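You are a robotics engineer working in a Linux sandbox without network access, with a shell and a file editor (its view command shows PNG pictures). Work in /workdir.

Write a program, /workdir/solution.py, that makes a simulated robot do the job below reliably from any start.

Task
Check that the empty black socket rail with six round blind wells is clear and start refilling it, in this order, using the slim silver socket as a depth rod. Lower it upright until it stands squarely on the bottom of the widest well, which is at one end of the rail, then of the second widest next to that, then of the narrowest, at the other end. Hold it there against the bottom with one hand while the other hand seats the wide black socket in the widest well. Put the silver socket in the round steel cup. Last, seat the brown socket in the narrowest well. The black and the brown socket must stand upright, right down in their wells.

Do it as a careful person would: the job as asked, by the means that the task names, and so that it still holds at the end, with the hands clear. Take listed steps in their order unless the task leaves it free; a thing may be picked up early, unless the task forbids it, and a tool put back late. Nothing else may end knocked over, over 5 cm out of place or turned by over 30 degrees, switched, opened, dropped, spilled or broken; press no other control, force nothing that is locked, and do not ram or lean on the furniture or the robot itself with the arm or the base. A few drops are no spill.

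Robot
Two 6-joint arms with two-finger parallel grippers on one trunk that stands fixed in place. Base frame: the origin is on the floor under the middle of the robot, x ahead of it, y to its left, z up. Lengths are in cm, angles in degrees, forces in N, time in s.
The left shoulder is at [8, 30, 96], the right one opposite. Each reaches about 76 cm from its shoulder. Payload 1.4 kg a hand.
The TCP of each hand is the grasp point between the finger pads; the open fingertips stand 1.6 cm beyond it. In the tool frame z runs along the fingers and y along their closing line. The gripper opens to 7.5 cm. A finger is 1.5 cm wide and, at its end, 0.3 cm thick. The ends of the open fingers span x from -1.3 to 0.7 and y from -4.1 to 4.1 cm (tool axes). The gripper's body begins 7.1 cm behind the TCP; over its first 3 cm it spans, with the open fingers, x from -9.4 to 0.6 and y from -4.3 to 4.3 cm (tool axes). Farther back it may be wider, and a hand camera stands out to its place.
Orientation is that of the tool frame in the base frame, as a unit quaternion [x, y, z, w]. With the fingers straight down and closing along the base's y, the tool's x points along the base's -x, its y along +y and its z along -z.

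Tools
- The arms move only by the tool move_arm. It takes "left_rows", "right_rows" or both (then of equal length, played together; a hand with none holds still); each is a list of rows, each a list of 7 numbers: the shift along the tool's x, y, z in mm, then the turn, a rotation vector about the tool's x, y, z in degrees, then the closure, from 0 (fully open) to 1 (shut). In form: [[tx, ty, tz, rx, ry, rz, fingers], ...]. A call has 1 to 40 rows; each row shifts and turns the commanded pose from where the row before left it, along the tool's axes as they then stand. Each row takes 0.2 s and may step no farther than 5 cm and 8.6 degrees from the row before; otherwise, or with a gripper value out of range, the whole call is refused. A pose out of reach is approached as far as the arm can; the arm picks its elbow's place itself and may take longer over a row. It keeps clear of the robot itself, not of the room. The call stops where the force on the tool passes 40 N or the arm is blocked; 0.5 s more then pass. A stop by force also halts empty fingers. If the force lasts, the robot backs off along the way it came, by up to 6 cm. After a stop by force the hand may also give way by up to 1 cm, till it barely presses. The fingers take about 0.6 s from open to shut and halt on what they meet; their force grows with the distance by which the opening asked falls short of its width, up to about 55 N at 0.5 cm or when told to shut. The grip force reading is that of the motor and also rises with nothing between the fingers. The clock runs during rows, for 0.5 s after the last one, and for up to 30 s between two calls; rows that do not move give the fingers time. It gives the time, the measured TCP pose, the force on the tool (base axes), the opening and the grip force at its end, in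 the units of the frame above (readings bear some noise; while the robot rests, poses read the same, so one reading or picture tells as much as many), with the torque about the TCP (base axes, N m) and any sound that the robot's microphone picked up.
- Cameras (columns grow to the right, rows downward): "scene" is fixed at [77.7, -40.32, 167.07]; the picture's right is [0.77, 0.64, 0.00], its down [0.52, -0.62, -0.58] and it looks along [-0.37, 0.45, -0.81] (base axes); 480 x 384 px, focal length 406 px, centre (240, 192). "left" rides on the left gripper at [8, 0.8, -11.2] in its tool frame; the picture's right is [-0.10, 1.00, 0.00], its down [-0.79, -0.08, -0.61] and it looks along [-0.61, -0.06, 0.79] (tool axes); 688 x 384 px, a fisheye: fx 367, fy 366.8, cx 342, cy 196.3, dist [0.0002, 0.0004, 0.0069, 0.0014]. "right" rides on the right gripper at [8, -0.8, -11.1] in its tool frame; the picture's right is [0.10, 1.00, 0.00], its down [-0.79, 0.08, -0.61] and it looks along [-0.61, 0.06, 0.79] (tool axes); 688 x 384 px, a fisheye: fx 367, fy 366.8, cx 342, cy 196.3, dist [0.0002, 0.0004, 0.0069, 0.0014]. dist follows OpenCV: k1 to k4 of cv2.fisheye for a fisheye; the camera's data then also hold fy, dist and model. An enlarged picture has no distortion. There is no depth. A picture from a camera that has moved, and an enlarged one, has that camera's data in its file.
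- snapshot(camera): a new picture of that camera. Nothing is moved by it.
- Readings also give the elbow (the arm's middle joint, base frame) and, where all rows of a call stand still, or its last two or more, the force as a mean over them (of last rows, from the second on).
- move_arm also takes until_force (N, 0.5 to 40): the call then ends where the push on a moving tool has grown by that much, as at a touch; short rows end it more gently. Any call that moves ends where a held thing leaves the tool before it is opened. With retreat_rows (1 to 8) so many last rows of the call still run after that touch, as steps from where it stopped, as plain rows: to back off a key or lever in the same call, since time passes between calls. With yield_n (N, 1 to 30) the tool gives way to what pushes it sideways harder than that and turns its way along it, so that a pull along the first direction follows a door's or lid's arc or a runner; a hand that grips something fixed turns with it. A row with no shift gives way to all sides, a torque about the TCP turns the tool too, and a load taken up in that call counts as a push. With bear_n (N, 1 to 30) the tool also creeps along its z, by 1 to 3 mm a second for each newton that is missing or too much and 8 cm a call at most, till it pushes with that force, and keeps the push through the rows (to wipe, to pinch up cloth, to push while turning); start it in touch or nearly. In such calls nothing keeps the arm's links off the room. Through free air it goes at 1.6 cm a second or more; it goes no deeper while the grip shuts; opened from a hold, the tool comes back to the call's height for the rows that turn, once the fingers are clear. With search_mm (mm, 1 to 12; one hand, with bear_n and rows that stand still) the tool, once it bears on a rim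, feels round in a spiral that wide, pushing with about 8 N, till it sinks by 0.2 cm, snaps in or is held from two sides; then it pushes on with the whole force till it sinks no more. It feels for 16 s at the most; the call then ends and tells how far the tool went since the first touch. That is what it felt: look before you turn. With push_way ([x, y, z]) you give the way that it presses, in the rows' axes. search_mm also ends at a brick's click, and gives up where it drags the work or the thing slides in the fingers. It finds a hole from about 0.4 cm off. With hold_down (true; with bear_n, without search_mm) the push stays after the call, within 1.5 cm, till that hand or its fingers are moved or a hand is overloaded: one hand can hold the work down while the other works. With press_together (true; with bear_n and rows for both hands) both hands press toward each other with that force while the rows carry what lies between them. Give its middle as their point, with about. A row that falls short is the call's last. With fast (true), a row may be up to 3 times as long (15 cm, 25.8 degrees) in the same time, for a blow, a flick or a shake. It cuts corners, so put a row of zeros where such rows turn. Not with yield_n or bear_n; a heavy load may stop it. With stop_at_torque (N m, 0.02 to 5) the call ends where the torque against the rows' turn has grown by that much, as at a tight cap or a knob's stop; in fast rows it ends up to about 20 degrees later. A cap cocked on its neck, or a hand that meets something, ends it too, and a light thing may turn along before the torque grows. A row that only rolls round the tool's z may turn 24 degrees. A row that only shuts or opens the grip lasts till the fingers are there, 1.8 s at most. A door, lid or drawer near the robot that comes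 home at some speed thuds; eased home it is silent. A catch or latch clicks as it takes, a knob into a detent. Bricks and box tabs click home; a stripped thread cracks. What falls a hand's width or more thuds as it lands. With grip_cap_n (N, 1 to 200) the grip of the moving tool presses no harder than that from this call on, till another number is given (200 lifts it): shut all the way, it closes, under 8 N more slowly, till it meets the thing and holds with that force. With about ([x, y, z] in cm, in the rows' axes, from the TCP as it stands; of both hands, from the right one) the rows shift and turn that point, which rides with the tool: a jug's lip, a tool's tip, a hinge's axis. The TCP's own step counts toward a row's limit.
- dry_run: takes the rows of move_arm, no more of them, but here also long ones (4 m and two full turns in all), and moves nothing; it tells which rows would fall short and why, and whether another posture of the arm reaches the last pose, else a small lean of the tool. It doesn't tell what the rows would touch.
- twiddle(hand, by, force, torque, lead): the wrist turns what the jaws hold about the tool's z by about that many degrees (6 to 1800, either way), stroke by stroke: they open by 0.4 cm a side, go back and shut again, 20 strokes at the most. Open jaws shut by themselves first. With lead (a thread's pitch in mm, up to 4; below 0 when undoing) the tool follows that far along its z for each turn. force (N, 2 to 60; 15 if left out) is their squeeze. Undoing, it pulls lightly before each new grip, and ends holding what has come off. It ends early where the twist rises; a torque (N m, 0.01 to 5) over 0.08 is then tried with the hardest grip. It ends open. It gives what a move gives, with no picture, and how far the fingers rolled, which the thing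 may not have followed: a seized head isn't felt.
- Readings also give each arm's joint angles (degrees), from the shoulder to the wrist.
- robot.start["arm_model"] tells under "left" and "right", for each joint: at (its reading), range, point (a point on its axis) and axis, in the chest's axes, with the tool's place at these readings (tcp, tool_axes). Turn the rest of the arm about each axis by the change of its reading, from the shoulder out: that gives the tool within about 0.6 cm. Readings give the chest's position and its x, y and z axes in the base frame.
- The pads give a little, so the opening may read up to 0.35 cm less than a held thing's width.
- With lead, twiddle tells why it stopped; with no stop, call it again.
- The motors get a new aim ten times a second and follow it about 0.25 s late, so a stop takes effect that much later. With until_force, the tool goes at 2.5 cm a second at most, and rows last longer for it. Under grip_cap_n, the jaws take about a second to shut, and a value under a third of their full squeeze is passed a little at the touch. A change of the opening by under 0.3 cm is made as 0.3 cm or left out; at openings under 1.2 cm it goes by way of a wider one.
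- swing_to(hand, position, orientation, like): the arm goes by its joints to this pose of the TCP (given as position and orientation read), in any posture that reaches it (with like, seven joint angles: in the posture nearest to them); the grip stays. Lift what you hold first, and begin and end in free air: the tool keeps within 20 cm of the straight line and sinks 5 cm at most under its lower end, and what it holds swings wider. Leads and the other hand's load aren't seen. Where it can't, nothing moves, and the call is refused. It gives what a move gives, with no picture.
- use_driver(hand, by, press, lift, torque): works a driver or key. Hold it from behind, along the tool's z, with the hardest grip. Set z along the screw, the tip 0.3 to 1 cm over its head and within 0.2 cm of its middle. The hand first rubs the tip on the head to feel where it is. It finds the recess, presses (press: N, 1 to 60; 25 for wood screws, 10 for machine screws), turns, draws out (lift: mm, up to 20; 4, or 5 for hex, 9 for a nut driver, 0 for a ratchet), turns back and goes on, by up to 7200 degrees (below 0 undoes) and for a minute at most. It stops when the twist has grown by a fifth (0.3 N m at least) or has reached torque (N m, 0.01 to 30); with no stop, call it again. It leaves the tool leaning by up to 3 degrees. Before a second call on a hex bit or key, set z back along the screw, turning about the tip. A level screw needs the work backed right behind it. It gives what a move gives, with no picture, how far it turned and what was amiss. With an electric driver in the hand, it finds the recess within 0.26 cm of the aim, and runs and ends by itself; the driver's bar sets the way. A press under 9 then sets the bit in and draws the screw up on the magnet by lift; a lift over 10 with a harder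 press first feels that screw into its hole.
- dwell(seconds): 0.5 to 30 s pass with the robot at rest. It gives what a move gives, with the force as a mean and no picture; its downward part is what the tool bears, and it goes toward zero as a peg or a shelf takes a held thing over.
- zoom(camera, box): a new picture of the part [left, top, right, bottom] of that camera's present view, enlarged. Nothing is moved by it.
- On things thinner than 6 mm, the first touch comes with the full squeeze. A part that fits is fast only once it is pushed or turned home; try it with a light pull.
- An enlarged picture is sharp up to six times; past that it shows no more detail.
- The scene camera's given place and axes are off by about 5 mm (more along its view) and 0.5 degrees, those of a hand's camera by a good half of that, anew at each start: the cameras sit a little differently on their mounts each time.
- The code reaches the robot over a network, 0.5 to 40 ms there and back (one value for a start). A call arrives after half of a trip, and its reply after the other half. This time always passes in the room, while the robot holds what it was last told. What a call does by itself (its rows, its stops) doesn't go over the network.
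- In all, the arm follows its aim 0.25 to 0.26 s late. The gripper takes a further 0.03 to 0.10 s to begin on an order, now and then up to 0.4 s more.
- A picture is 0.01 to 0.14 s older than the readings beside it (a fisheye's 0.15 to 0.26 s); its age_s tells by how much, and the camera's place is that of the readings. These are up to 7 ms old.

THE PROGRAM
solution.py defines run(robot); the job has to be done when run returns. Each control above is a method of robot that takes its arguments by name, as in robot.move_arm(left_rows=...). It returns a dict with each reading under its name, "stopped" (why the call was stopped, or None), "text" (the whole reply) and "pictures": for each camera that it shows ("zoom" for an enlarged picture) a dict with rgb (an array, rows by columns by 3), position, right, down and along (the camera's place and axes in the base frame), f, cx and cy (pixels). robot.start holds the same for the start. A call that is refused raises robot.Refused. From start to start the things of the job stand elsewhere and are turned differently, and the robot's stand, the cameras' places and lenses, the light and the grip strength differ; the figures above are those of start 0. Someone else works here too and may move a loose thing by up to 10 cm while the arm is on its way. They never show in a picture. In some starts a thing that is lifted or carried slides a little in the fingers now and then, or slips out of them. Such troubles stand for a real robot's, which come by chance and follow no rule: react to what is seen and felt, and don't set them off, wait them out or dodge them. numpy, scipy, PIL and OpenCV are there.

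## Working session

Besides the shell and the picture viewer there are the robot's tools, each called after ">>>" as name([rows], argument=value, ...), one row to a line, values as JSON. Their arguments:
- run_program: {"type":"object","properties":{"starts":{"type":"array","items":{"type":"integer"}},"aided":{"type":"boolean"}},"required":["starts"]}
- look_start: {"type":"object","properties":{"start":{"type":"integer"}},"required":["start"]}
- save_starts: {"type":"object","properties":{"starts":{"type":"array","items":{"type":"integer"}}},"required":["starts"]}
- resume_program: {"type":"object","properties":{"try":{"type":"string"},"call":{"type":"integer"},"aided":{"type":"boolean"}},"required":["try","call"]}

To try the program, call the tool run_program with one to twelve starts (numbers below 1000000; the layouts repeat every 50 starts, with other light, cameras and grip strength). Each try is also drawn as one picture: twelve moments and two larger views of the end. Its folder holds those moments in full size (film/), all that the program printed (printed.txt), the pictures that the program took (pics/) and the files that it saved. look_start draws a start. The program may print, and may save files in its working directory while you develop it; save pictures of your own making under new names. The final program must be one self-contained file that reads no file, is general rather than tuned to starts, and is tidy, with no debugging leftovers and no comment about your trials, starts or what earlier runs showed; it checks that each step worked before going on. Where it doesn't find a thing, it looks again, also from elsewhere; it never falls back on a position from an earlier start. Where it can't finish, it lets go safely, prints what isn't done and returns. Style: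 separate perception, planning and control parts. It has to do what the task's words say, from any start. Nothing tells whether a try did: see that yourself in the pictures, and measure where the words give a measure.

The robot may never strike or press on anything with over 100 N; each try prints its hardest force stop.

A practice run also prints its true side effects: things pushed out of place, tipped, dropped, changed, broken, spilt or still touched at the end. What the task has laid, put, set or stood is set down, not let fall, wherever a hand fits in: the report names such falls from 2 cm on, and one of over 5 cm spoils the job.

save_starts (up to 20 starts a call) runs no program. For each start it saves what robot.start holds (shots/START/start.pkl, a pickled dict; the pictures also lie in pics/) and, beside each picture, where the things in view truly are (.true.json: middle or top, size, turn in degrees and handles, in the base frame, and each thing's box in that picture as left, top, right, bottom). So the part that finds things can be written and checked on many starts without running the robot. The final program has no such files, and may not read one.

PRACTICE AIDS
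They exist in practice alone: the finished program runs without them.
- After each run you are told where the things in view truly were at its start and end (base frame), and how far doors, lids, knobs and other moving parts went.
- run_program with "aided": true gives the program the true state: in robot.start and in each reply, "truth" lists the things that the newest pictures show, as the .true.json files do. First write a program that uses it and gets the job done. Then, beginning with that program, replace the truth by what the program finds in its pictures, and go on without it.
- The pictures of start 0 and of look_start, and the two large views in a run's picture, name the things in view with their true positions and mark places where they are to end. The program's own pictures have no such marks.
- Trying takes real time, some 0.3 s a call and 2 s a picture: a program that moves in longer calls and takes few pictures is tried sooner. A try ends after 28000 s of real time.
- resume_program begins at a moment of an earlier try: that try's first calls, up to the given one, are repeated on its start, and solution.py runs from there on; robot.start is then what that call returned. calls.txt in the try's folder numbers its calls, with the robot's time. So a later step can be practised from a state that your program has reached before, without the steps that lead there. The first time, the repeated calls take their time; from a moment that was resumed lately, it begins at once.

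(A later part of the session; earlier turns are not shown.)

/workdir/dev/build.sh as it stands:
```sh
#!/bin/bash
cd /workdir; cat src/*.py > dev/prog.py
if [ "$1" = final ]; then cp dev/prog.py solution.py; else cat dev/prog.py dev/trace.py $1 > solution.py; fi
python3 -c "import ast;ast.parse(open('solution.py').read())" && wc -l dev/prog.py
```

>>> run_program(starts=[47,147,304,305,306,308,316,320,309,322], aided=true)

```text
start 47: the program ran to its end; ended at 506 s after 404 calls; force stops 0; side effects: none; picture: runs/043_start47/film.png
truly, at the start (base frame, cm): deep socket middle [53.1, 13.1, 88.5], turned 122.0 degrees; 21 mm well of the 14 to 21 mm rail top [72.0, 16.9, 86.4], turned -120.0 degrees; 19 mm well of the 14 to 21 mm rail top [70.2, 13.8, 86.4], turned -120.0 degrees; 14 mm well of the 14 to 21 mm rail top [63.8, 2.7, 86.4], turned -120.0 degrees; impact socket middle [62.4, 23.3, 87.5], turned 94.0 degrees; steel parts cup middle [75.6, -24.3, 88.5], turned 18.0 degrees; wrench socket middle [56.9, -4.6, 88.0], turned -94.0 degrees; angle iron middle [49.5, -26.3, 87.5], turned -90.0 degrees; box of staples middle [51.5, 46.0, 87.7], turned -80.0 degrees; tape measure middle [63.9, -36.8, 89.5], turned -50.0 degrees; wire wheel eye shield middle [53.4, 54.5, 107.3], turned to -0.0 degrees (shut 0.0, open 70.0); socket rail middle [68.0, 10.0, 87.1], turned -120.0 degrees; wire wheel middle [63.0, 54.5, 98.5], turned to 0.0 degrees (shut 0.0, open 360.0); grinder switch middle [56.1, 66.0, 89.6], turned to -0.0 degrees (shut 0.0, open 50.0)
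truly, at the end (base frame, cm): deep socket middle [75.0, -24.5, 88.8], turned 100.0 degrees; 21 mm well of the 14 to 21 mm rail top [71.9, 16.8, 86.4], turned -121.0 degrees; 19 mm well of the 14 to 21 mm rail top [70.0, 13.6, 86.4], turned -121.0 degrees; 14 mm well of the 14 to 21 mm rail top [63.5, 2.6, 86.4], turned -121.0 degrees; impact socket middle [71.7, 16.7, 87.9], turned 101.0 degrees; steel parts cup middle [75.6, -24.3, 88.5], turned 18.0 degrees; wrench socket middle [63.4, 2.6, 88.4], turned -64.0 degrees; angle iron middle [49.5, -26.3, 87.5], turned -90.0 degrees; box of staples middle [51.5, 46.0, 87.7], turned -80.0 degrees; wire wheel eye shield middle [53.4, 54.5, 107.3], turned to -0.0 degrees (shut 0.0, open 70.0); tape measure middle [63.9, -36.8, 89.5], turned -50.0 degrees; wire wheel middle [63.0, 54.5, 98.5], turned to 0.0 degrees (shut 0.0, open 360.0)
truly, parts that move: wire wheel eye shield turns from 0 (shut) to 70 (open) degrees: -0 at the start, -0 to -0 on the way, -0 at the end; wire wheel turns from 0 (shut) to 360 (open) degrees: 0 at the start, 0 to 0 on the way, 0 at the end; grinder switch turns from 0 (shut) to 50 (open) degrees: -0 at the start, -0 to -0 on the way, -0 at the end
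19 blind to steel cup
35 hand found steel cup [ 77.39 -25.15  86.  ] [ 75.6 -24.3  88.5]
211 Mishap: the black socket is not where it was.

start 147: the program ran to its end; ended at 442 s after 359 calls; force stops 0; side effects: none; picture: runs/043_start147/film.png
truly, at the start (base frame, cm): deep socket middle [53.1, 13.1, 88.5], turned 122.0 degrees; 21 mm well of the 14 to 21 mm rail top [72.0, 16.9, 86.4], turned -120.0 degrees; 19 mm well of the 14 to 21 mm rail top [70.2, 13.8, 86.4], turned -120.0 degrees; 14 mm well of the 14 to 21 mm rail top [63.8, 2.7, 86.4], turned -120.0 degrees; impact socket middle [62.4, 23.3, 87.5], turned 94.0 degrees; steel parts cup middle [75.6, -24.3, 88.5], turned 18.0 degrees; wrench socket middle [56.9, -4.6, 88.0], turned -94.0 degrees; angle iron middle [49.5, -26.3, 87.5], turned -90.0 degrees; box of staples middle [51.5, 46.0, 87.7], turned -80.0 degrees; tape measure middle [63.9, -36.8, 89.5], turned -50.0 degrees; wire wheel eye shield middle [53.4, 54.5, 107.3], turned to -0.0 degrees (shut 0.0, open 70.0); socket rail middle [68.0, 10.0, 87.1], turned -120.0 degrees; wire wheel middle [63.0, 54.5, 98.5], turned to 0.0 degrees (shut 0.0, open 360.0); grinder switch middle [56.1, 66.0, 89.6], turned to -0.0 degrees (shut 0.0, open 50.0)
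truly, at the end (base frame, cm): deep socket middle [76.0, -24.1, 88.8], turned 42.0 degrees; 21 mm well of the 14 to 21 mm rail top [71.8, 16.7, 86.4], turned -120.0 degrees; 19 mm well of the 14 to 21 mm rail top [70.0, 13.5, 86.4], turned -120.0 degrees; 14 mm well of the 14 to 21 mm rail top [63.5, 2.4, 86.4], turned -120.0 degrees; impact socket middle [71.6, 16.6, 87.9], turned 51.0 degrees; steel parts cup middle [75.6, -24.3, 88.5], turned 18.0 degrees; wrench socket middle [63.3, 2.5, 88.4], turned -80.0 degrees; angle iron middle [49.5, -26.3, 87.5], turned -90.0 degrees; box of staples middle [51.5, 46.0, 87.7], turned -80.0 degrees; wire wheel eye shield middle [53.4, 54.5, 107.3], turned to -0.0 degrees (shut 0.0, open 70.0); tape measure middle [63.9, -36.8, 89.5], turned -50.0 degrees; wire wheel middle [63.0, 54.5, 98.5], turned to 0.0 degrees (shut 0.0, open 360.0)
truly, parts that move: wire wheel eye shield turns from 0 (shut) to 70 (open) degrees: -0 at the start, -0 to -0 on the way, -0 at the end; wire wheel turns from 0 (shut) to 360 (open) degrees: 0 at the start, 0 to 0 on the way, 0 at the end; grinder switch turns from 0 (shut) to 50 (open) degrees: -0 at the start, -0 to -0 on the way, -0 at the end
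20 blind to steel cup
36 hand found steel cup [ 78.1  -26.38  86.  ] [ 75.6 -24.3  88.5]

start 304: the program ran to its end; ended at 452 s after 368 calls; force stops 0; side effects: none; picture: runs/043_start304/film.png
truly, at the start (base frame, cm): deep socket middle [45.5, 1.1, 88.5], turned 163.0 degrees; 21 mm well of the 14 to 21 mm rail top [67.0, 1.9, 86.4], turned -120.0 degrees; 19 mm well of the 14 to 21 mm rail top [65.2, -1.2, 86.4], turned -120.0 degrees; 14 mm well of the 14 to 21 mm rail top [58.8, -12.3, 86.4], turned -120.0 degrees; impact socket middle [55.2, 10.0, 87.5], turned 151.0 degrees; steel parts cup middle [58.7, -34.2, 88.5], turned 96.0 degrees; wrench socket middle [49.9, -9.6, 88.0], turned -39.0 degrees; angle iron middle [44.5, -41.3, 87.5], turned -90.0 degrees; box of staples middle [46.5, 31.0, 87.7], turned -80.0 degrees; wire wheel eye shield middle [48.4, 39.5, 107.3], turned to -0.0 degrees (shut 0.0, open 70.0); tape measure middle [58.9, -51.8, 89.5], turned -50.0 degrees; grinder switch middle [51.1, 51.0, 89.6], turned to -0.0 degrees (shut 0.0, open 50.0); wire wheel middle [58.0, 39.5, 98.5], turned to 0.0 degrees (shut 0.0, open 360.0); socket rail middle [63.0, -5.0, 87.1], turned -120.0 degrees; grinding wheel middle [58.0, 62.5, 98.5], turned to 0.0 degrees (shut 0.0, open 360.0)
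truly, at the end (base frame, cm): deep socket middle [58.6, -34.4, 88.8], turned 126.0 degrees; 21 mm well of the 14 to 21 mm rail top [67.0, 1.8, 86.4], turned -120.0 degrees; 19 mm well of the 14 to 21 mm rail top [65.2, -1.3, 86.4], turned -120.0 degrees; 14 mm well of the 14 to 21 mm rail top [58.7, -12.4, 86.4], turned -120.0 degrees; impact socket middle [67.0, 2.0, 87.9], turned 147.0 degrees; steel parts cup middle [58.7, -34.2, 88.5], turned 96.0 degrees; wrench socket middle [58.6, -12.4, 88.4], turned -47.0 degrees; wire wheel eye shield middle [48.4, 39.5, 107.3], turned to -0.0 degrees (shut 0.0, open 70.0); box of staples middle [46.5, 31.0, 87.7], turned -80.0 degrees; angle iron middle [44.5, -41.3, 87.5], turned -90.0 degrees; wire wheel middle [58.0, 39.5, 98.5], turned to 0.0 degrees (shut 0.0, open 360.0); grinder switch middle [51.1, 51.0, 89.6], turned to -0.0 degrees (shut 0.0, open 50.0); tape measure middle [58.9, -51.8, 89.5], turned -50.0 degrees; grinding wheel middle [58.0, 62.5, 98.5], turned to 0.0 degrees (shut 0.0, open 360.0)
truly, parts that move: wire wheel eye shield turns from 0 (shut) to 70 (open) degrees: -0 at the start, -0 to -0 on the way, -0 at the end; grinder switch turns from 0 (shut) to 50 (open) degrees: -0 at the start, -0 to -0 on the way, -0 at the end; wire wheel turns from 0 (shut) to 360 (open) degrees: 0 at the start, 0 to 0 on the way, 0 at the end; grinding wheel turns from 0 (shut) to 360 (open) degrees: 0 at the start, 0 to 0 on the way, 0 at the end
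18 blind to steel cup
51 hand found steel cup [ 58.99 -33.86  86.  ] [ 58.7 -34.2  88.5]

start 305: the program ran to its end; ended at 455 s after 357 calls; force stops 0; side effects: none; picture: runs/043_start305/film.png
truly, at the start (base frame, cm): deep socket middle [44.1, 1.2, 88.5], turned -72.0 degrees; 21 mm well of the 14 to 21 mm rail top [62.0, 6.9, 86.4], turned -120.0 degrees; 19 mm well of the 14 to 21 mm rail top [60.2, 3.8, 86.4], turned -120.0 degrees; 14 mm well of the 14 to 21 mm rail top [53.8, -7.3, 86.4], turned -120.0 degrees; impact socket middle [60.7, 22.8, 87.5], turned 148.0 degrees; steel parts cup middle [73.5, -19.0, 88.5], turned -148.0 degrees; wrench socket middle [60.0, -20.3, 88.0], turned 156.0 degrees; angle iron middle [39.5, -36.3, 87.5], turned -90.0 degrees; box of staples middle [41.5, 36.0, 87.7], turned -80.0 degrees; wire wheel eye shield middle [43.4, 44.5, 107.3], turned to -0.0 degrees (shut 0.0, open 70.0); wire wheel middle [53.0, 44.5, 98.5], turned to 0.0 degrees (shut 0.0, open 360.0); tape measure middle [53.9, -46.8, 89.5], turned -50.0 degrees; grinder switch middle [46.1, 56.0, 89.6], turned to -0.0 degrees (shut 0.0, open 50.0); socket rail middle [58.0, 0.0, 87.1], turned -120.0 degrees; grinding wheel middle [53.0, 67.5, 98.5], turned to 0.0 degrees (shut 0.0, open 360.0)
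truly, at the end (base frame, cm): deep socket middle [73.4, -19.1, 88.8], turned -92.0 degrees; 21 mm well of the 14 to 21 mm rail top [62.1, 6.8, 86.4], turned -120.0 degrees; 19 mm well of the 14 to 21 mm rail top [60.2, 3.7, 86.4], turned -120.0 degrees; 14 mm well of the 14 to 21 mm rail top [53.7, -7.4, 86.4], turned -120.0 degrees; impact socket middle [62.2, 6.8, 87.9], turned 133.0 degrees; steel parts cup middle [73.5, -19.0, 88.5], turned -148.0 degrees; wrench socket middle [53.6, -7.3, 88.4], turned 169.0 degrees; box of staples middle [41.5, 36.0, 87.7], turned -80.0 degrees; wire wheel eye shield middle [43.4, 44.5, 107.3], turned to -0.0 degrees (shut 0.0, open 70.0); angle iron middle [39.5, -36.3, 87.5], turned -90.0 degrees; wire wheel middle [53.0, 44.5, 98.5], turned to 0.0 degrees (shut 0.0, open 360.0); tape measure middle [53.9, -46.8, 89.5], turned -50.0 degrees; grinder switch middle [46.1, 56.0, 89.6], turned to -0.0 degrees (shut 0.0, open 50.0); socket rail middle [58.0, -0.1, 87.1], turned -120.0 degrees
truly, parts that move: wire wheel eye shield turns from 0 (shut) to 70 (open) degrees: -0 at the start, -0 to -0 on the way, -0 at the end; wire wheel turns from 0 (shut) to 360 (open) degrees: 0 at the start, 0 to 0 on the way, 0 at the end; grinder switch turns from 0 (shut) to 50 (open) degrees: -0 at the start, -0 to -0 on the way, -0 at the end; grinding wheel turns from 0 (shut) to 360 (open) degrees: 0 at the start, 0 to 0 on the way, 0 at the end
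17 blind to socket rail
20 hand found socket rail [59.08  0.17 86.  ] [58.   0.  87.1]

start 306: the program ran to its end; ended at 408 s after 327 calls; force stops 0; side effects: none; picture: runs/043_start306/film.png
truly, at the start (base frame, cm): deep socket middle [38.1, -5.8, 88.5], turned 86.0 degrees; 21 mm well of the 14 to 21 mm rail top [57.0, 6.9, 86.4], turned -120.0 degrees; 19 mm well of the 14 to 21 mm rail top [55.2, 3.8, 86.4], turned -120.0 degrees; 14 mm well of the 14 to 21 mm rail top [48.8, -7.3, 86.4], turned -120.0 degrees; impact socket middle [38.8, 21.6, 87.5], turned 58.0 degrees; steel parts cup middle [58.5, -26.4, 88.5], turned 26.0 degrees; wrench socket middle [41.6, -16.0, 88.0], turned 5.0 degrees; angle iron middle [34.5, -36.3, 87.5], turned -90.0 degrees; box of staples middle [36.5, 36.0, 87.7], turned -80.0 degrees; wire wheel middle [48.0, 44.5, 98.5], turned to 0.0 degrees (shut 0.0, open 360.0); tape measure middle [48.9, -46.8, 89.5], turned -50.0 degrees; bench grinder cord middle [75.1, 36.2, 90.0]; socket rail middle [53.0, 0.0, 87.1], turned -120.0 degrees; ratchet strap middle [76.4, -36.9, 89.5], turned -60.0 degrees; grinding wheel middle [48.0, 67.5, 98.5], turned to 0.0 degrees (shut 0.0, open 360.0); bench grinder plug middle [86.7, 27.0, 110.0], turned -90.0 degrees
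truly, at the end (base frame, cm): deep socket middle [58.4, -26.5, 88.8], turned 65.0 degrees; 21 mm well of the 14 to 21 mm rail top [57.3, 7.0, 86.4], turned -120.0 degrees; 19 mm well of the 14 to 21 mm rail top [55.5, 3.8, 86.4], turned -120.0 degrees; 14 mm well of the 14 to 21 mm rail top [49.0, -7.3, 86.4], turned -120.0 degrees; impact socket middle [57.4, 6.9, 87.9], turned 51.0 degrees; steel parts cup middle [58.5, -26.4, 88.5], turned 26.0 degrees; wrench socket middle [48.9, -7.3, 88.4], turned 9.0 degrees; wire wheel eye shield middle [38.4, 44.5, 107.3], turned to -0.0 degrees (shut 0.0, open 70.0); box of staples middle [36.5, 36.0, 87.7], turned -80.0 degrees; angle iron middle [34.5, -36.3, 87.5], turned -90.0 degrees; wire wheel middle [48.0, 44.5, 98.5], turned to 0.0 degrees (shut 0.0, open 360.0); tape measure middle [48.9, -46.8, 89.5], turned -50.0 degrees; grinding wheel eye shield middle [38.4, 67.5, 107.3], turned to -0.0 degrees (shut 0.0, open 70.0); socket rail middle [53.3, 0.0, 87.1], turned -120.0 degrees; grinding wheel middle [48.0, 67.5, 98.5], turned to 0.0 degrees (shut 0.0, open 360.0)
truly, parts that move: wire wheel turns from 0 (shut) to 360 (open) degrees: 0 at the start, 0 to 0 on the way, 0 at the end; grinding wheel turns from 0 (shut) to 360 (open) degrees: 0 at the start, 0 to 0 on the way, 0 at the end; grinding wheel eye shield turns from 0 (shut) to 70 (open) degrees: -0 at the start, -0 to -0 on the way, -0 at the end; wire wheel eye shield turns from 0 (shut) to 70 (open) degrees: -0 at the start, -0 to -0 on the way, -0 at the end
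18 blind to brown socket
43 hand found brown socket [ 42.04 -15.08  86.  ] [ 41.6 -16.   88. ]

start 308: the program ran to its end; ended at 480 s after 383 calls; force stops 0; side effects: none; picture: runs/043_start308/film.png
truly, at the start (base frame, cm): deep socket middle [46.2, -1.1, 88.5], turned 115.0 degrees; 21 mm well of the 14 to 21 mm rail top [67.0, 6.9, 86.4], turned -120.0 degrees; 19 mm well of the 14 to 21 mm rail top [65.2, 3.8, 86.4], turned -120.0 degrees; 14 mm well of the 14 to 21 mm rail top [58.8, -7.3, 86.4], turned -120.0 degrees; impact socket middle [55.4, 15.8, 87.5], turned 115.0 degrees; steel parts cup middle [78.0, -21.4, 88.5], turned 70.0 degrees; wrench socket middle [51.9, -27.3, 88.0], turned -74.0 degrees; angle iron middle [44.5, -36.3, 87.5], turned -90.0 degrees; box of staples middle [47.1, 36.0, 87.7], turned -78.0 degrees; wire wheel middle [58.0, 44.5, 98.5], turned to 0.0 degrees (shut 0.0, open 360.0); tape measure middle [58.9, -46.8, 89.5], turned -50.0 degrees; grinder switch middle [51.1, 56.0, 89.6], turned to -0.0 degrees (shut 0.0, open 50.0); socket rail middle [63.0, 0.0, 87.1], turned -120.0 degrees
truly, at the end (base frame, cm): deep socket middle [75.7, -21.7, 88.8], turned 82.0 degrees; 21 mm well of the 14 to 21 mm rail top [66.7, 6.7, 86.4], turned -120.0 degrees; 19 mm well of the 14 to 21 mm rail top [64.9, 3.5, 86.4], turned -120.0 degrees; 14 mm well of the 14 to 21 mm rail top [58.5, -7.6, 86.4], turned -120.0 degrees; impact socket middle [66.8, 6.6, 87.9], turned 110.0 degrees; steel parts cup middle [78.0, -21.4, 88.5], turned 70.0 degrees; wrench socket middle [58.3, -7.6, 88.4], turned -53.0 degrees; angle iron middle [44.5, -36.3, 87.5], turned -90.0 degrees; wire wheel eye shield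 middle [48.4, 44.5, 107.3], turned to -0.0 degrees (shut 0.0, open 70.0); box of staples middle [47.1, 36.0, 87.7], turned -78.0 degrees; wire wheel middle [58.0, 44.5, 98.5], turned to 0.0 degrees (shut 0.0, open 360.0); tape measure middle [58.9, -46.8, 89.5], turned -50.0 degrees; grinder switch middle [51.1, 56.0, 89.6], turned to -0.0 degrees (shut 0.0, open 50.0)
truly, parts that move: wire wheel turns from 0 (shut) to 360 (open) degrees: 0 at the start, 0 to 0 on the way, 0 at the end; grinder switch turns from 0 (shut) to 50 (open) degrees: -0 at the start, -0 to -0 on the way, -0 at the end; wire wheel eye shield turns from 0 (shut) to 70 (open) degrees: -0 at the start, -0 to -0 on the way, -0 at the end
17 blind to silver socket
33 hand found silver socket [45.77 -0.8  86.  ] [46.2 -1.1 88.5]

start 316: the program ran to its end; ended at 396 s after 336 calls; force stops 0; side effects: none; picture: runs/043_start316/film.png
truly, at the start (base frame, cm): deep socket middle [43.7, 6.9, 88.5], turned 130.0 degrees; 21 mm well of the 14 to 21 mm rail top [62.0, 16.9, 86.4], turned -120.0 degrees; 19 mm well of the 14 to 21 mm rail top [60.2, 13.8, 86.4], turned -120.0 degrees; 14 mm well of the 14 to 21 mm rail top [53.8, 2.7, 86.4], turned -120.0 degrees; impact socket middle [39.9, 20.9, 87.5], turned -161.0 degrees; steel parts cup middle [63.6, -18.2, 88.5], turned 49.0 degrees; wrench socket middle [61.4, -6.6, 88.0], turned 57.0 degrees; angle iron middle [39.5, -26.3, 87.5], turned -90.0 degrees; box of staples middle [41.5, 46.0, 87.7], turned -80.0 degrees; tape measure middle [53.9, -36.8, 89.5], turned -50.0 degrees; socket rail middle [58.0, 10.0, 87.1], turned -120.0 degrees; wire wheel middle [53.0, 54.5, 98.5], turned to 0.0 degrees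 (shut 0.0, open 360.0); wire wheel eye shield middle [43.4, 54.5, 107.3], turned to -0.0 degrees (shut 0.0, open 70.0); bench grinder cord middle [80.1, 46.2, 90.0]
truly, at the end (base frame, cm): deep socket middle [64.2, -18.1, 88.8], turned 94.0 degrees; 21 mm well of the 14 to 21 mm rail top [62.0, 16.9, 86.4], turned -120.0 degrees; 19 mm well of the 14 to 21 mm rail top [60.2, 13.8, 86.4], turned -120.0 degrees; 14 mm well of the 14 to 21 mm rail top [53.8, 2.6, 86.4], turned -120.0 degrees; impact socket middle [61.9, 16.9, 87.9], turned -159.0 degrees; steel parts cup middle [63.6, -18.2, 88.5], turned 49.0 degrees; wrench socket middle [53.7, 2.7, 88.4], turned 69.0 degrees; angle iron middle [39.5, -26.3, 87.5], turned -90.0 degrees; box of staples middle [41.5, 46.0, 87.7], turned -80.0 degrees; wire wheel eye shield middle [43.4, 54.5, 107.3], turned to -0.0 degrees (shut 0.0, open 70.0); tape measure middle [53.9, -36.8, 89.5], turned -50.0 degrees; wire wheel middle [53.0, 54.5, 98.5], turned to 0.0 degrees (shut 0.0, open 360.0); socket rail middle [58.0, 10.0, 87.1], turned -120.0 degrees
truly, parts that move: wire wheel turns from 0 (shut) to 360 (open) degrees: 0 at the start, 0 to 0 on the way, 0 at the end; wire wheel eye shield turns from 0 (shut) to 70 (open) degrees: -0 at the start, -0 to -0 on the way, -0 at the end
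16 blind to black socket
20 hand found black socket [39.53 20.81 86.  ] [39.9 20.9 87.5]

start 320: the program ran to its end; ended at 427 s after 344 calls; force stops 0; side effects: none; picture: runs/043_start320/film.png
truly, at the start (base frame, cm): deep socket middle [52.0, 3.3, 88.5], turned -19.0 degrees; 21 mm well of the 14 to 21 mm rail top [67.0, 11.9, 86.4], turned -120.0 degrees; 19 mm well of the 14 to 21 mm rail top [65.2, 8.8, 86.4], turned -120.0 degrees; 14 mm well of the 14 to 21 mm rail top [58.8, -2.3, 86.4], turned -120.0 degrees; impact socket middle [66.2, 22.7, 87.5], turned -38.0 degrees; steel parts cup middle [59.5, -25.2, 88.5], turned -113.0 degrees; wrench socket middle [49.9, -17.1, 88.0], turned -131.0 degrees; angle iron middle [44.5, -31.3, 87.5], turned -90.0 degrees; box of staples middle [46.5, 41.0, 87.7], turned -80.0 degrees; tape measure middle [58.9, -41.8, 89.5], turned -50.0 degrees; wire wheel eye shield middle [48.4, 49.5, 107.3], turned to -0.0 degrees (shut 0.0, open 70.0); wire wheel middle [58.0, 49.5, 98.5], turned to 0.0 degrees (shut 0.0, open 360.0); grinder switch middle [51.1, 61.0, 89.6], turned to -0.0 degrees (shut 0.0, open 50.0); socket rail middle [63.0, 5.0, 87.1], turned -120.0 degrees
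truly, at the end (base frame, cm): deep socket middle [59.7, -25.2, 88.8], turned -62.0 degrees; 21 mm well of the 14 to 21 mm rail top [67.1, 11.8, 86.4], turned -120.0 degrees; 19 mm well of the 14 to 21 mm rail top [65.2, 8.7, 86.4], turned -120.0 degrees; 14 mm well of the 14 to 21 mm rail top [58.8, -2.4, 86.4], turned -120.0 degrees; impact socket middle [67.1, 11.7, 87.9], turned -49.0 degrees; steel parts cup middle [59.5, -25.2, 88.5], turned -113.0 degrees; wrench socket middle [58.8, -2.3, 88.4], turned -119.0 degrees; angle iron middle [44.5, -31.3, 87.5], turned -90.0 degrees; box of staples middle [46.5, 41.0, 87.7], turned -80.0 degrees; wire wheel eye shield middle [48.4, 49.5, 107.3], turned to -0.0 degrees (shut 0.0, open 70.0); wire wheel middle [58.0, 49.5, 98.5], turned to 0.0 degrees (shut 0.0, open 360.0); tape measure middle [58.9, -41.8, 89.5], turned -50.0 degrees; grinder switch middle [51.1, 61.0, 89.6], turned to -0.0 degrees (shut 0.0, open 50.0)
truly, parts that move: wire wheel eye shield turns from 0 (shut) to 70 (open) degrees: -0 at the start, -0 to -0 on the way, -0 at the end; wire wheel turns from 0 (shut) to 360 (open) degrees: 0 at the start, 0 to 0 on the way, 0 at the end; grinder switch turns from 0 (shut) to 50 (open) degrees: -0 at the start, -0 to -0 on the way, -0 at the end; grinding wheel eye shield turns from 0 (shut) to 70 (open) degrees: -0 at the start, -0 to -0 on the way, -0 at the end
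17 blind to socket rail
20 hand found socket rail [63.11  4.88 86.  ] [63.   5.  87.1]

start 309: the program ran to its end; ended at 409 s after 339 calls; force stops 0; side effects: none; picture: runs/043_start309/film.png
truly, at the start (base frame, cm): deep socket middle [39.6, -8.8, 88.5], turned 4.0 degrees; 21 mm well of the 14 to 21 mm rail top [57.0, 6.9, 86.4], turned -120.0 degrees; 19 mm well of the 14 to 21 mm rail top [55.2, 3.8, 86.4], turned -120.0 degrees; 14 mm well of the 14 to 21 mm rail top [48.8, -7.3, 86.4], turned -120.0 degrees; impact socket middle [42.3, 4.8, 87.5], turned 59.0 degrees; steel parts cup middle [46.8, -25.2, 88.5], turned 78.0 degrees; wrench socket middle [57.2, -15.6, 88.0], turned -119.0 degrees; angle iron middle [34.5, -36.3, 87.5], turned -90.0 degrees; box of staples middle [36.5, 36.0, 87.7], turned -80.0 degrees; wire wheel middle [48.0, 44.5, 98.5], turned to 0.0 degrees (shut 0.0, open 360.0); tape measure middle [48.9, -46.8, 89.5], turned -50.0 degrees; bench grinder cord middle [75.1, 36.2, 90.0]; socket rail middle [53.0, 0.0, 87.1], turned -120.0 degrees; grinding wheel middle [48.0, 67.5, 98.5], turned to 0.0 degrees (shut 0.0, open 360.0); bench grinder plug middle [86.7, 27.0, 110.0], turned -90.0 degrees
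truly, at the end (base frame, cm): deep socket middle [46.9, -25.4, 88.8], turned -25.0 degrees; 21 mm well of the 14 to 21 mm rail top [57.1, 7.0, 86.4], turned -120.0 degrees; 19 mm well of the 14 to 21 mm rail top [55.2, 3.8, 86.4], turned -120.0 degrees; 14 mm well of the 14 to 21 mm rail top [48.9, -7.3, 86.4], turned -120.0 degrees; impact socket middle [57.1, 6.8, 87.9], turned 69.0 degrees; steel parts cup middle [46.8, -25.2, 88.5], turned 78.0 degrees; wrench socket middle [48.9, -7.4, 88.4], turned -106.0 degrees; wire wheel eye shield middle [38.4, 44.5, 107.3], turned to -0.0 degrees (shut 0.0, open 70.0); box of staples middle [36.5, 36.0, 87.7], turned -80.0 degrees; angle iron middle [34.5, -36.3, 87.5], turned -90.0 degrees; wire wheel middle [48.0, 44.5, 98.5], turned to 0.0 degrees (shut 0.0, open 360.0); tape measure middle [48.9, -46.8, 89.5], turned -50.0 degrees; socket rail middle [53.1, 0.0, 87.1], turned -120.0 degrees; grinding wheel middle [48.0, 67.5, 98.5], turned to 0.0 degrees (shut 0.0, open 360.0)
truly, parts that move: wire wheel turns from 0 (shut) to 360 (open) degrees: 0 at the start, 0 to 0 on the way, 0 at the end; grinding wheel turns from 0 (shut) to 360 (open) degrees: 0 at the start, 0 to 0 on the way, 0 at the end; wire wheel eye shield turns from 0 (shut) to 70 (open) degrees: -0 at the start, -0 to -0 on the way, -0 at the end
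18 blind to steel cup
43 hand found steel cup [ 46.91 -25.58  86.  ] [ 46.8 -25.2  88.5]

start 322: the program ran to its end; ended at 417 s after 347 calls; force stops 0; side effects: none; picture: runs/043_start322/film.png
truly, at the start (base frame, cm): deep socket middle [46.4, 15.6, 88.5], turned 46.0 degrees; 21 mm well of the 14 to 21 mm rail top [62.0, 11.9, 86.4], turned -120.0 degrees; 19 mm well of the 14 to 21 mm rail top [60.2, 8.8, 86.4], turned -120.0 degrees; 14 mm well of the 14 to 21 mm rail top [53.8, -2.3, 86.4], turned -120.0 degrees; impact socket middle [40.3, 19.5, 87.5], turned 154.0 degrees; steel parts cup middle [60.6, -14.0, 88.5], turned 146.0 degrees; wrench socket middle [47.8, 3.7, 88.0], turned 118.0 degrees; angle iron middle [39.5, -31.3, 87.5], turned -90.0 degrees; box of staples middle [41.5, 41.0, 87.7], turned -80.0 degrees; wire wheel middle [53.0, 49.5, 98.5], turned to 0.0 degrees (shut 0.0, open 360.0); tape measure middle [53.9, -41.8, 89.5], turned -50.0 degrees; wire wheel eye shield middle [43.4, 49.5, 107.3], turned to -0.0 degrees (shut 0.0, open 70.0); socket rail middle [58.0, 5.0, 87.1], turned -120.0 degrees; grinder switch middle [46.1, 61.0, 89.6], turned to -0.0 degrees (shut 0.0, open 50.0); bench grinder cord middle [80.1, 41.2, 90.0]
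truly, at the end (base frame, cm): deep socket middle [60.4, -13.8, 88.8], turned 7.0 degrees; 21 mm well of the 14 to 21 mm rail top [62.2, 11.8, 86.4], turned -121.0 degrees; 19 mm well of the 14 to 21 mm rail top [60.3, 8.6, 86.4], turned -121.0 degrees; 14 mm well of the 14 to 21 mm rail top [53.7, -2.4, 86.4], turned -121.0 degrees; impact socket middle [62.2, 11.7, 87.9], turned 154.0 degrees; steel parts cup middle [60.6, -14.0, 88.5], turned 146.0 degrees; wrench socket middle [53.7, -2.2, 88.4], turned 107.0 degrees; angle iron middle [39.5, -31.3, 87.5], turned -90.0 degrees; box of staples middle [41.5, 41.0, 87.7], turned -80.0 degrees; wire wheel eye shield middle [43.4, 49.5, 107.3], turned to -0.0 degrees (shut 0.0, open 70.0); wire wheel middle [53.0, 49.5, 98.5], turned to 0.0 degrees (shut 0.0, open 360.0); tape measure middle [53.9, -41.8, 89.5], turned -50.0 degrees; grinder switch middle [46.1, 61.0, 89.6], turned to -0.0 degrees (shut 0.0, open 50.0); socket rail middle [58.1, 4.9, 87.1], turned -121.0 degrees
truly, parts that move: wire wheel turns from 0 (shut) to 360 (open) degrees: 0 at the start, 0 to 0 on the way, 0 at the end; wire wheel eye shield turns from 0 (shut) to 70 (open) degrees: -0 at the start, -0 to -0 on the way, -0 at the end; grinder switch turns from 0 (shut) to 50 (open) degrees: -0 at the start, -0 to -0 on the way, -0 at the end; grinding wheel eye shield turns from 0 (shut) to 70 (open) degrees: -0 at the start, -0 to -0 on the way, -0 at the end
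16 blind to black socket
20 hand found black socket [38.34 18.92 86.  ] [40.3 19.5 87.5]
```

```bash
cd /workdir; dev/build.sh final; awk 'length>110{print FILENAME": "FNR}' solution.py; python3 -m pyflakes solution.py 2>&1 | head; grep -n "truth\|open(['\"]\|pickle\|trace\|TODO" solution.py; md5sum solution.py; cp solution.py /tmp/solution_044.py; rm -rf /tmp/src_044; cp -r src /tmp/src_044; diff /tmp/solution_040.py solution.py; ls runs | sed 's/.*start//' | sort -n | uniq | awk '$1>288' | tr '\n' ' '
```

```text
1638 dev/prog.py
python3.13: No module named pyflakes
1122:        radius = min(6.5, 0.6 + 3 * np.sqrt(np.trace(self.arm.cov[:3, :3]) / 3))
41e0fe487e5932ef90959fcfe372319c  solution.py
261,264c261,268
<         return np.vstack([curved(4.91 * UP, 4.99, near + np.pi, 1.45, None, 50, 1, 1),
<                           curved(4.96 * UP, 4.844, near, 1.5, None, 50, 1, 1),
<                           curved(0.03 * UP, 4.79, near, 1.1, -UP, 40, 0, 0.5),
<                           flanks(eye, 4.96, 0.4, 4.7, 16, 0, 0.7)])
---
>         if degrees_between(eye, UP) < 40:      # seen from above, its floor and rim may glare
>             rim = [curved(4.96 * UP, 4.8, near + np.pi, 1.45, None, 50, 1, 1),
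>                    curved(4.96 * UP, 4.96, near, np.pi, None, 100, 0, 1)]
>         else:
>             rim = [curved(4.91 * UP, 4.99, near + np.pi, 1.45, None, 50, 1, 1),
>                    curved(4.96 * UP, 4.844, near, 1.5, None, 50, 1, 1)]
>         return np.vstack(rim + [curved(0.03 * UP, 4.79, near, 1.1, -UP, 40, 0, 0.5),
>                                 flanks(eye, 4.96, 0.4, 4.7, 16, 0, 0.7)])
558c562,563
<     rated = [(match, groove_credit(view, shape, match.pose)) for match in matches if match.share > 0.5]
---
>     rated = [(match, groove_credit(view, shape, match.pose)) for match in matches
>              if match.share > 0.5 and match.pose.gap(shape.resting(match.pose))[1] < 12]
902,903c907,908
<         pose = pose.shifted(self.reach.pull_in(pose, 4))
<         return pose if self.cost(pose, FINGERS.OPEN, self.busy) < 2 else None
---
>         poses = [pose.shifted(self.reach.pull_in(pose, spare)) for spare in (4, 7, 10)]
>         return next((pose for pose in poses if self.cost(pose, FINGERS.OPEN, self.busy) < 2), None)
1471c1476,1477
<         spots = [((x, share * side, BENCH), 0) for x, share in ((46, 0.5), (62, 0.5), (52, 0), (66, -0.2))]
---
>         spots = [((x, share * side, BENCH), 0)
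>                  for x, share in ((46, 0.5), (62, 0.5), (72, 0.85), (52, 0), (66, -0.2))]
304 305 306 308 309 316 320 322 
```

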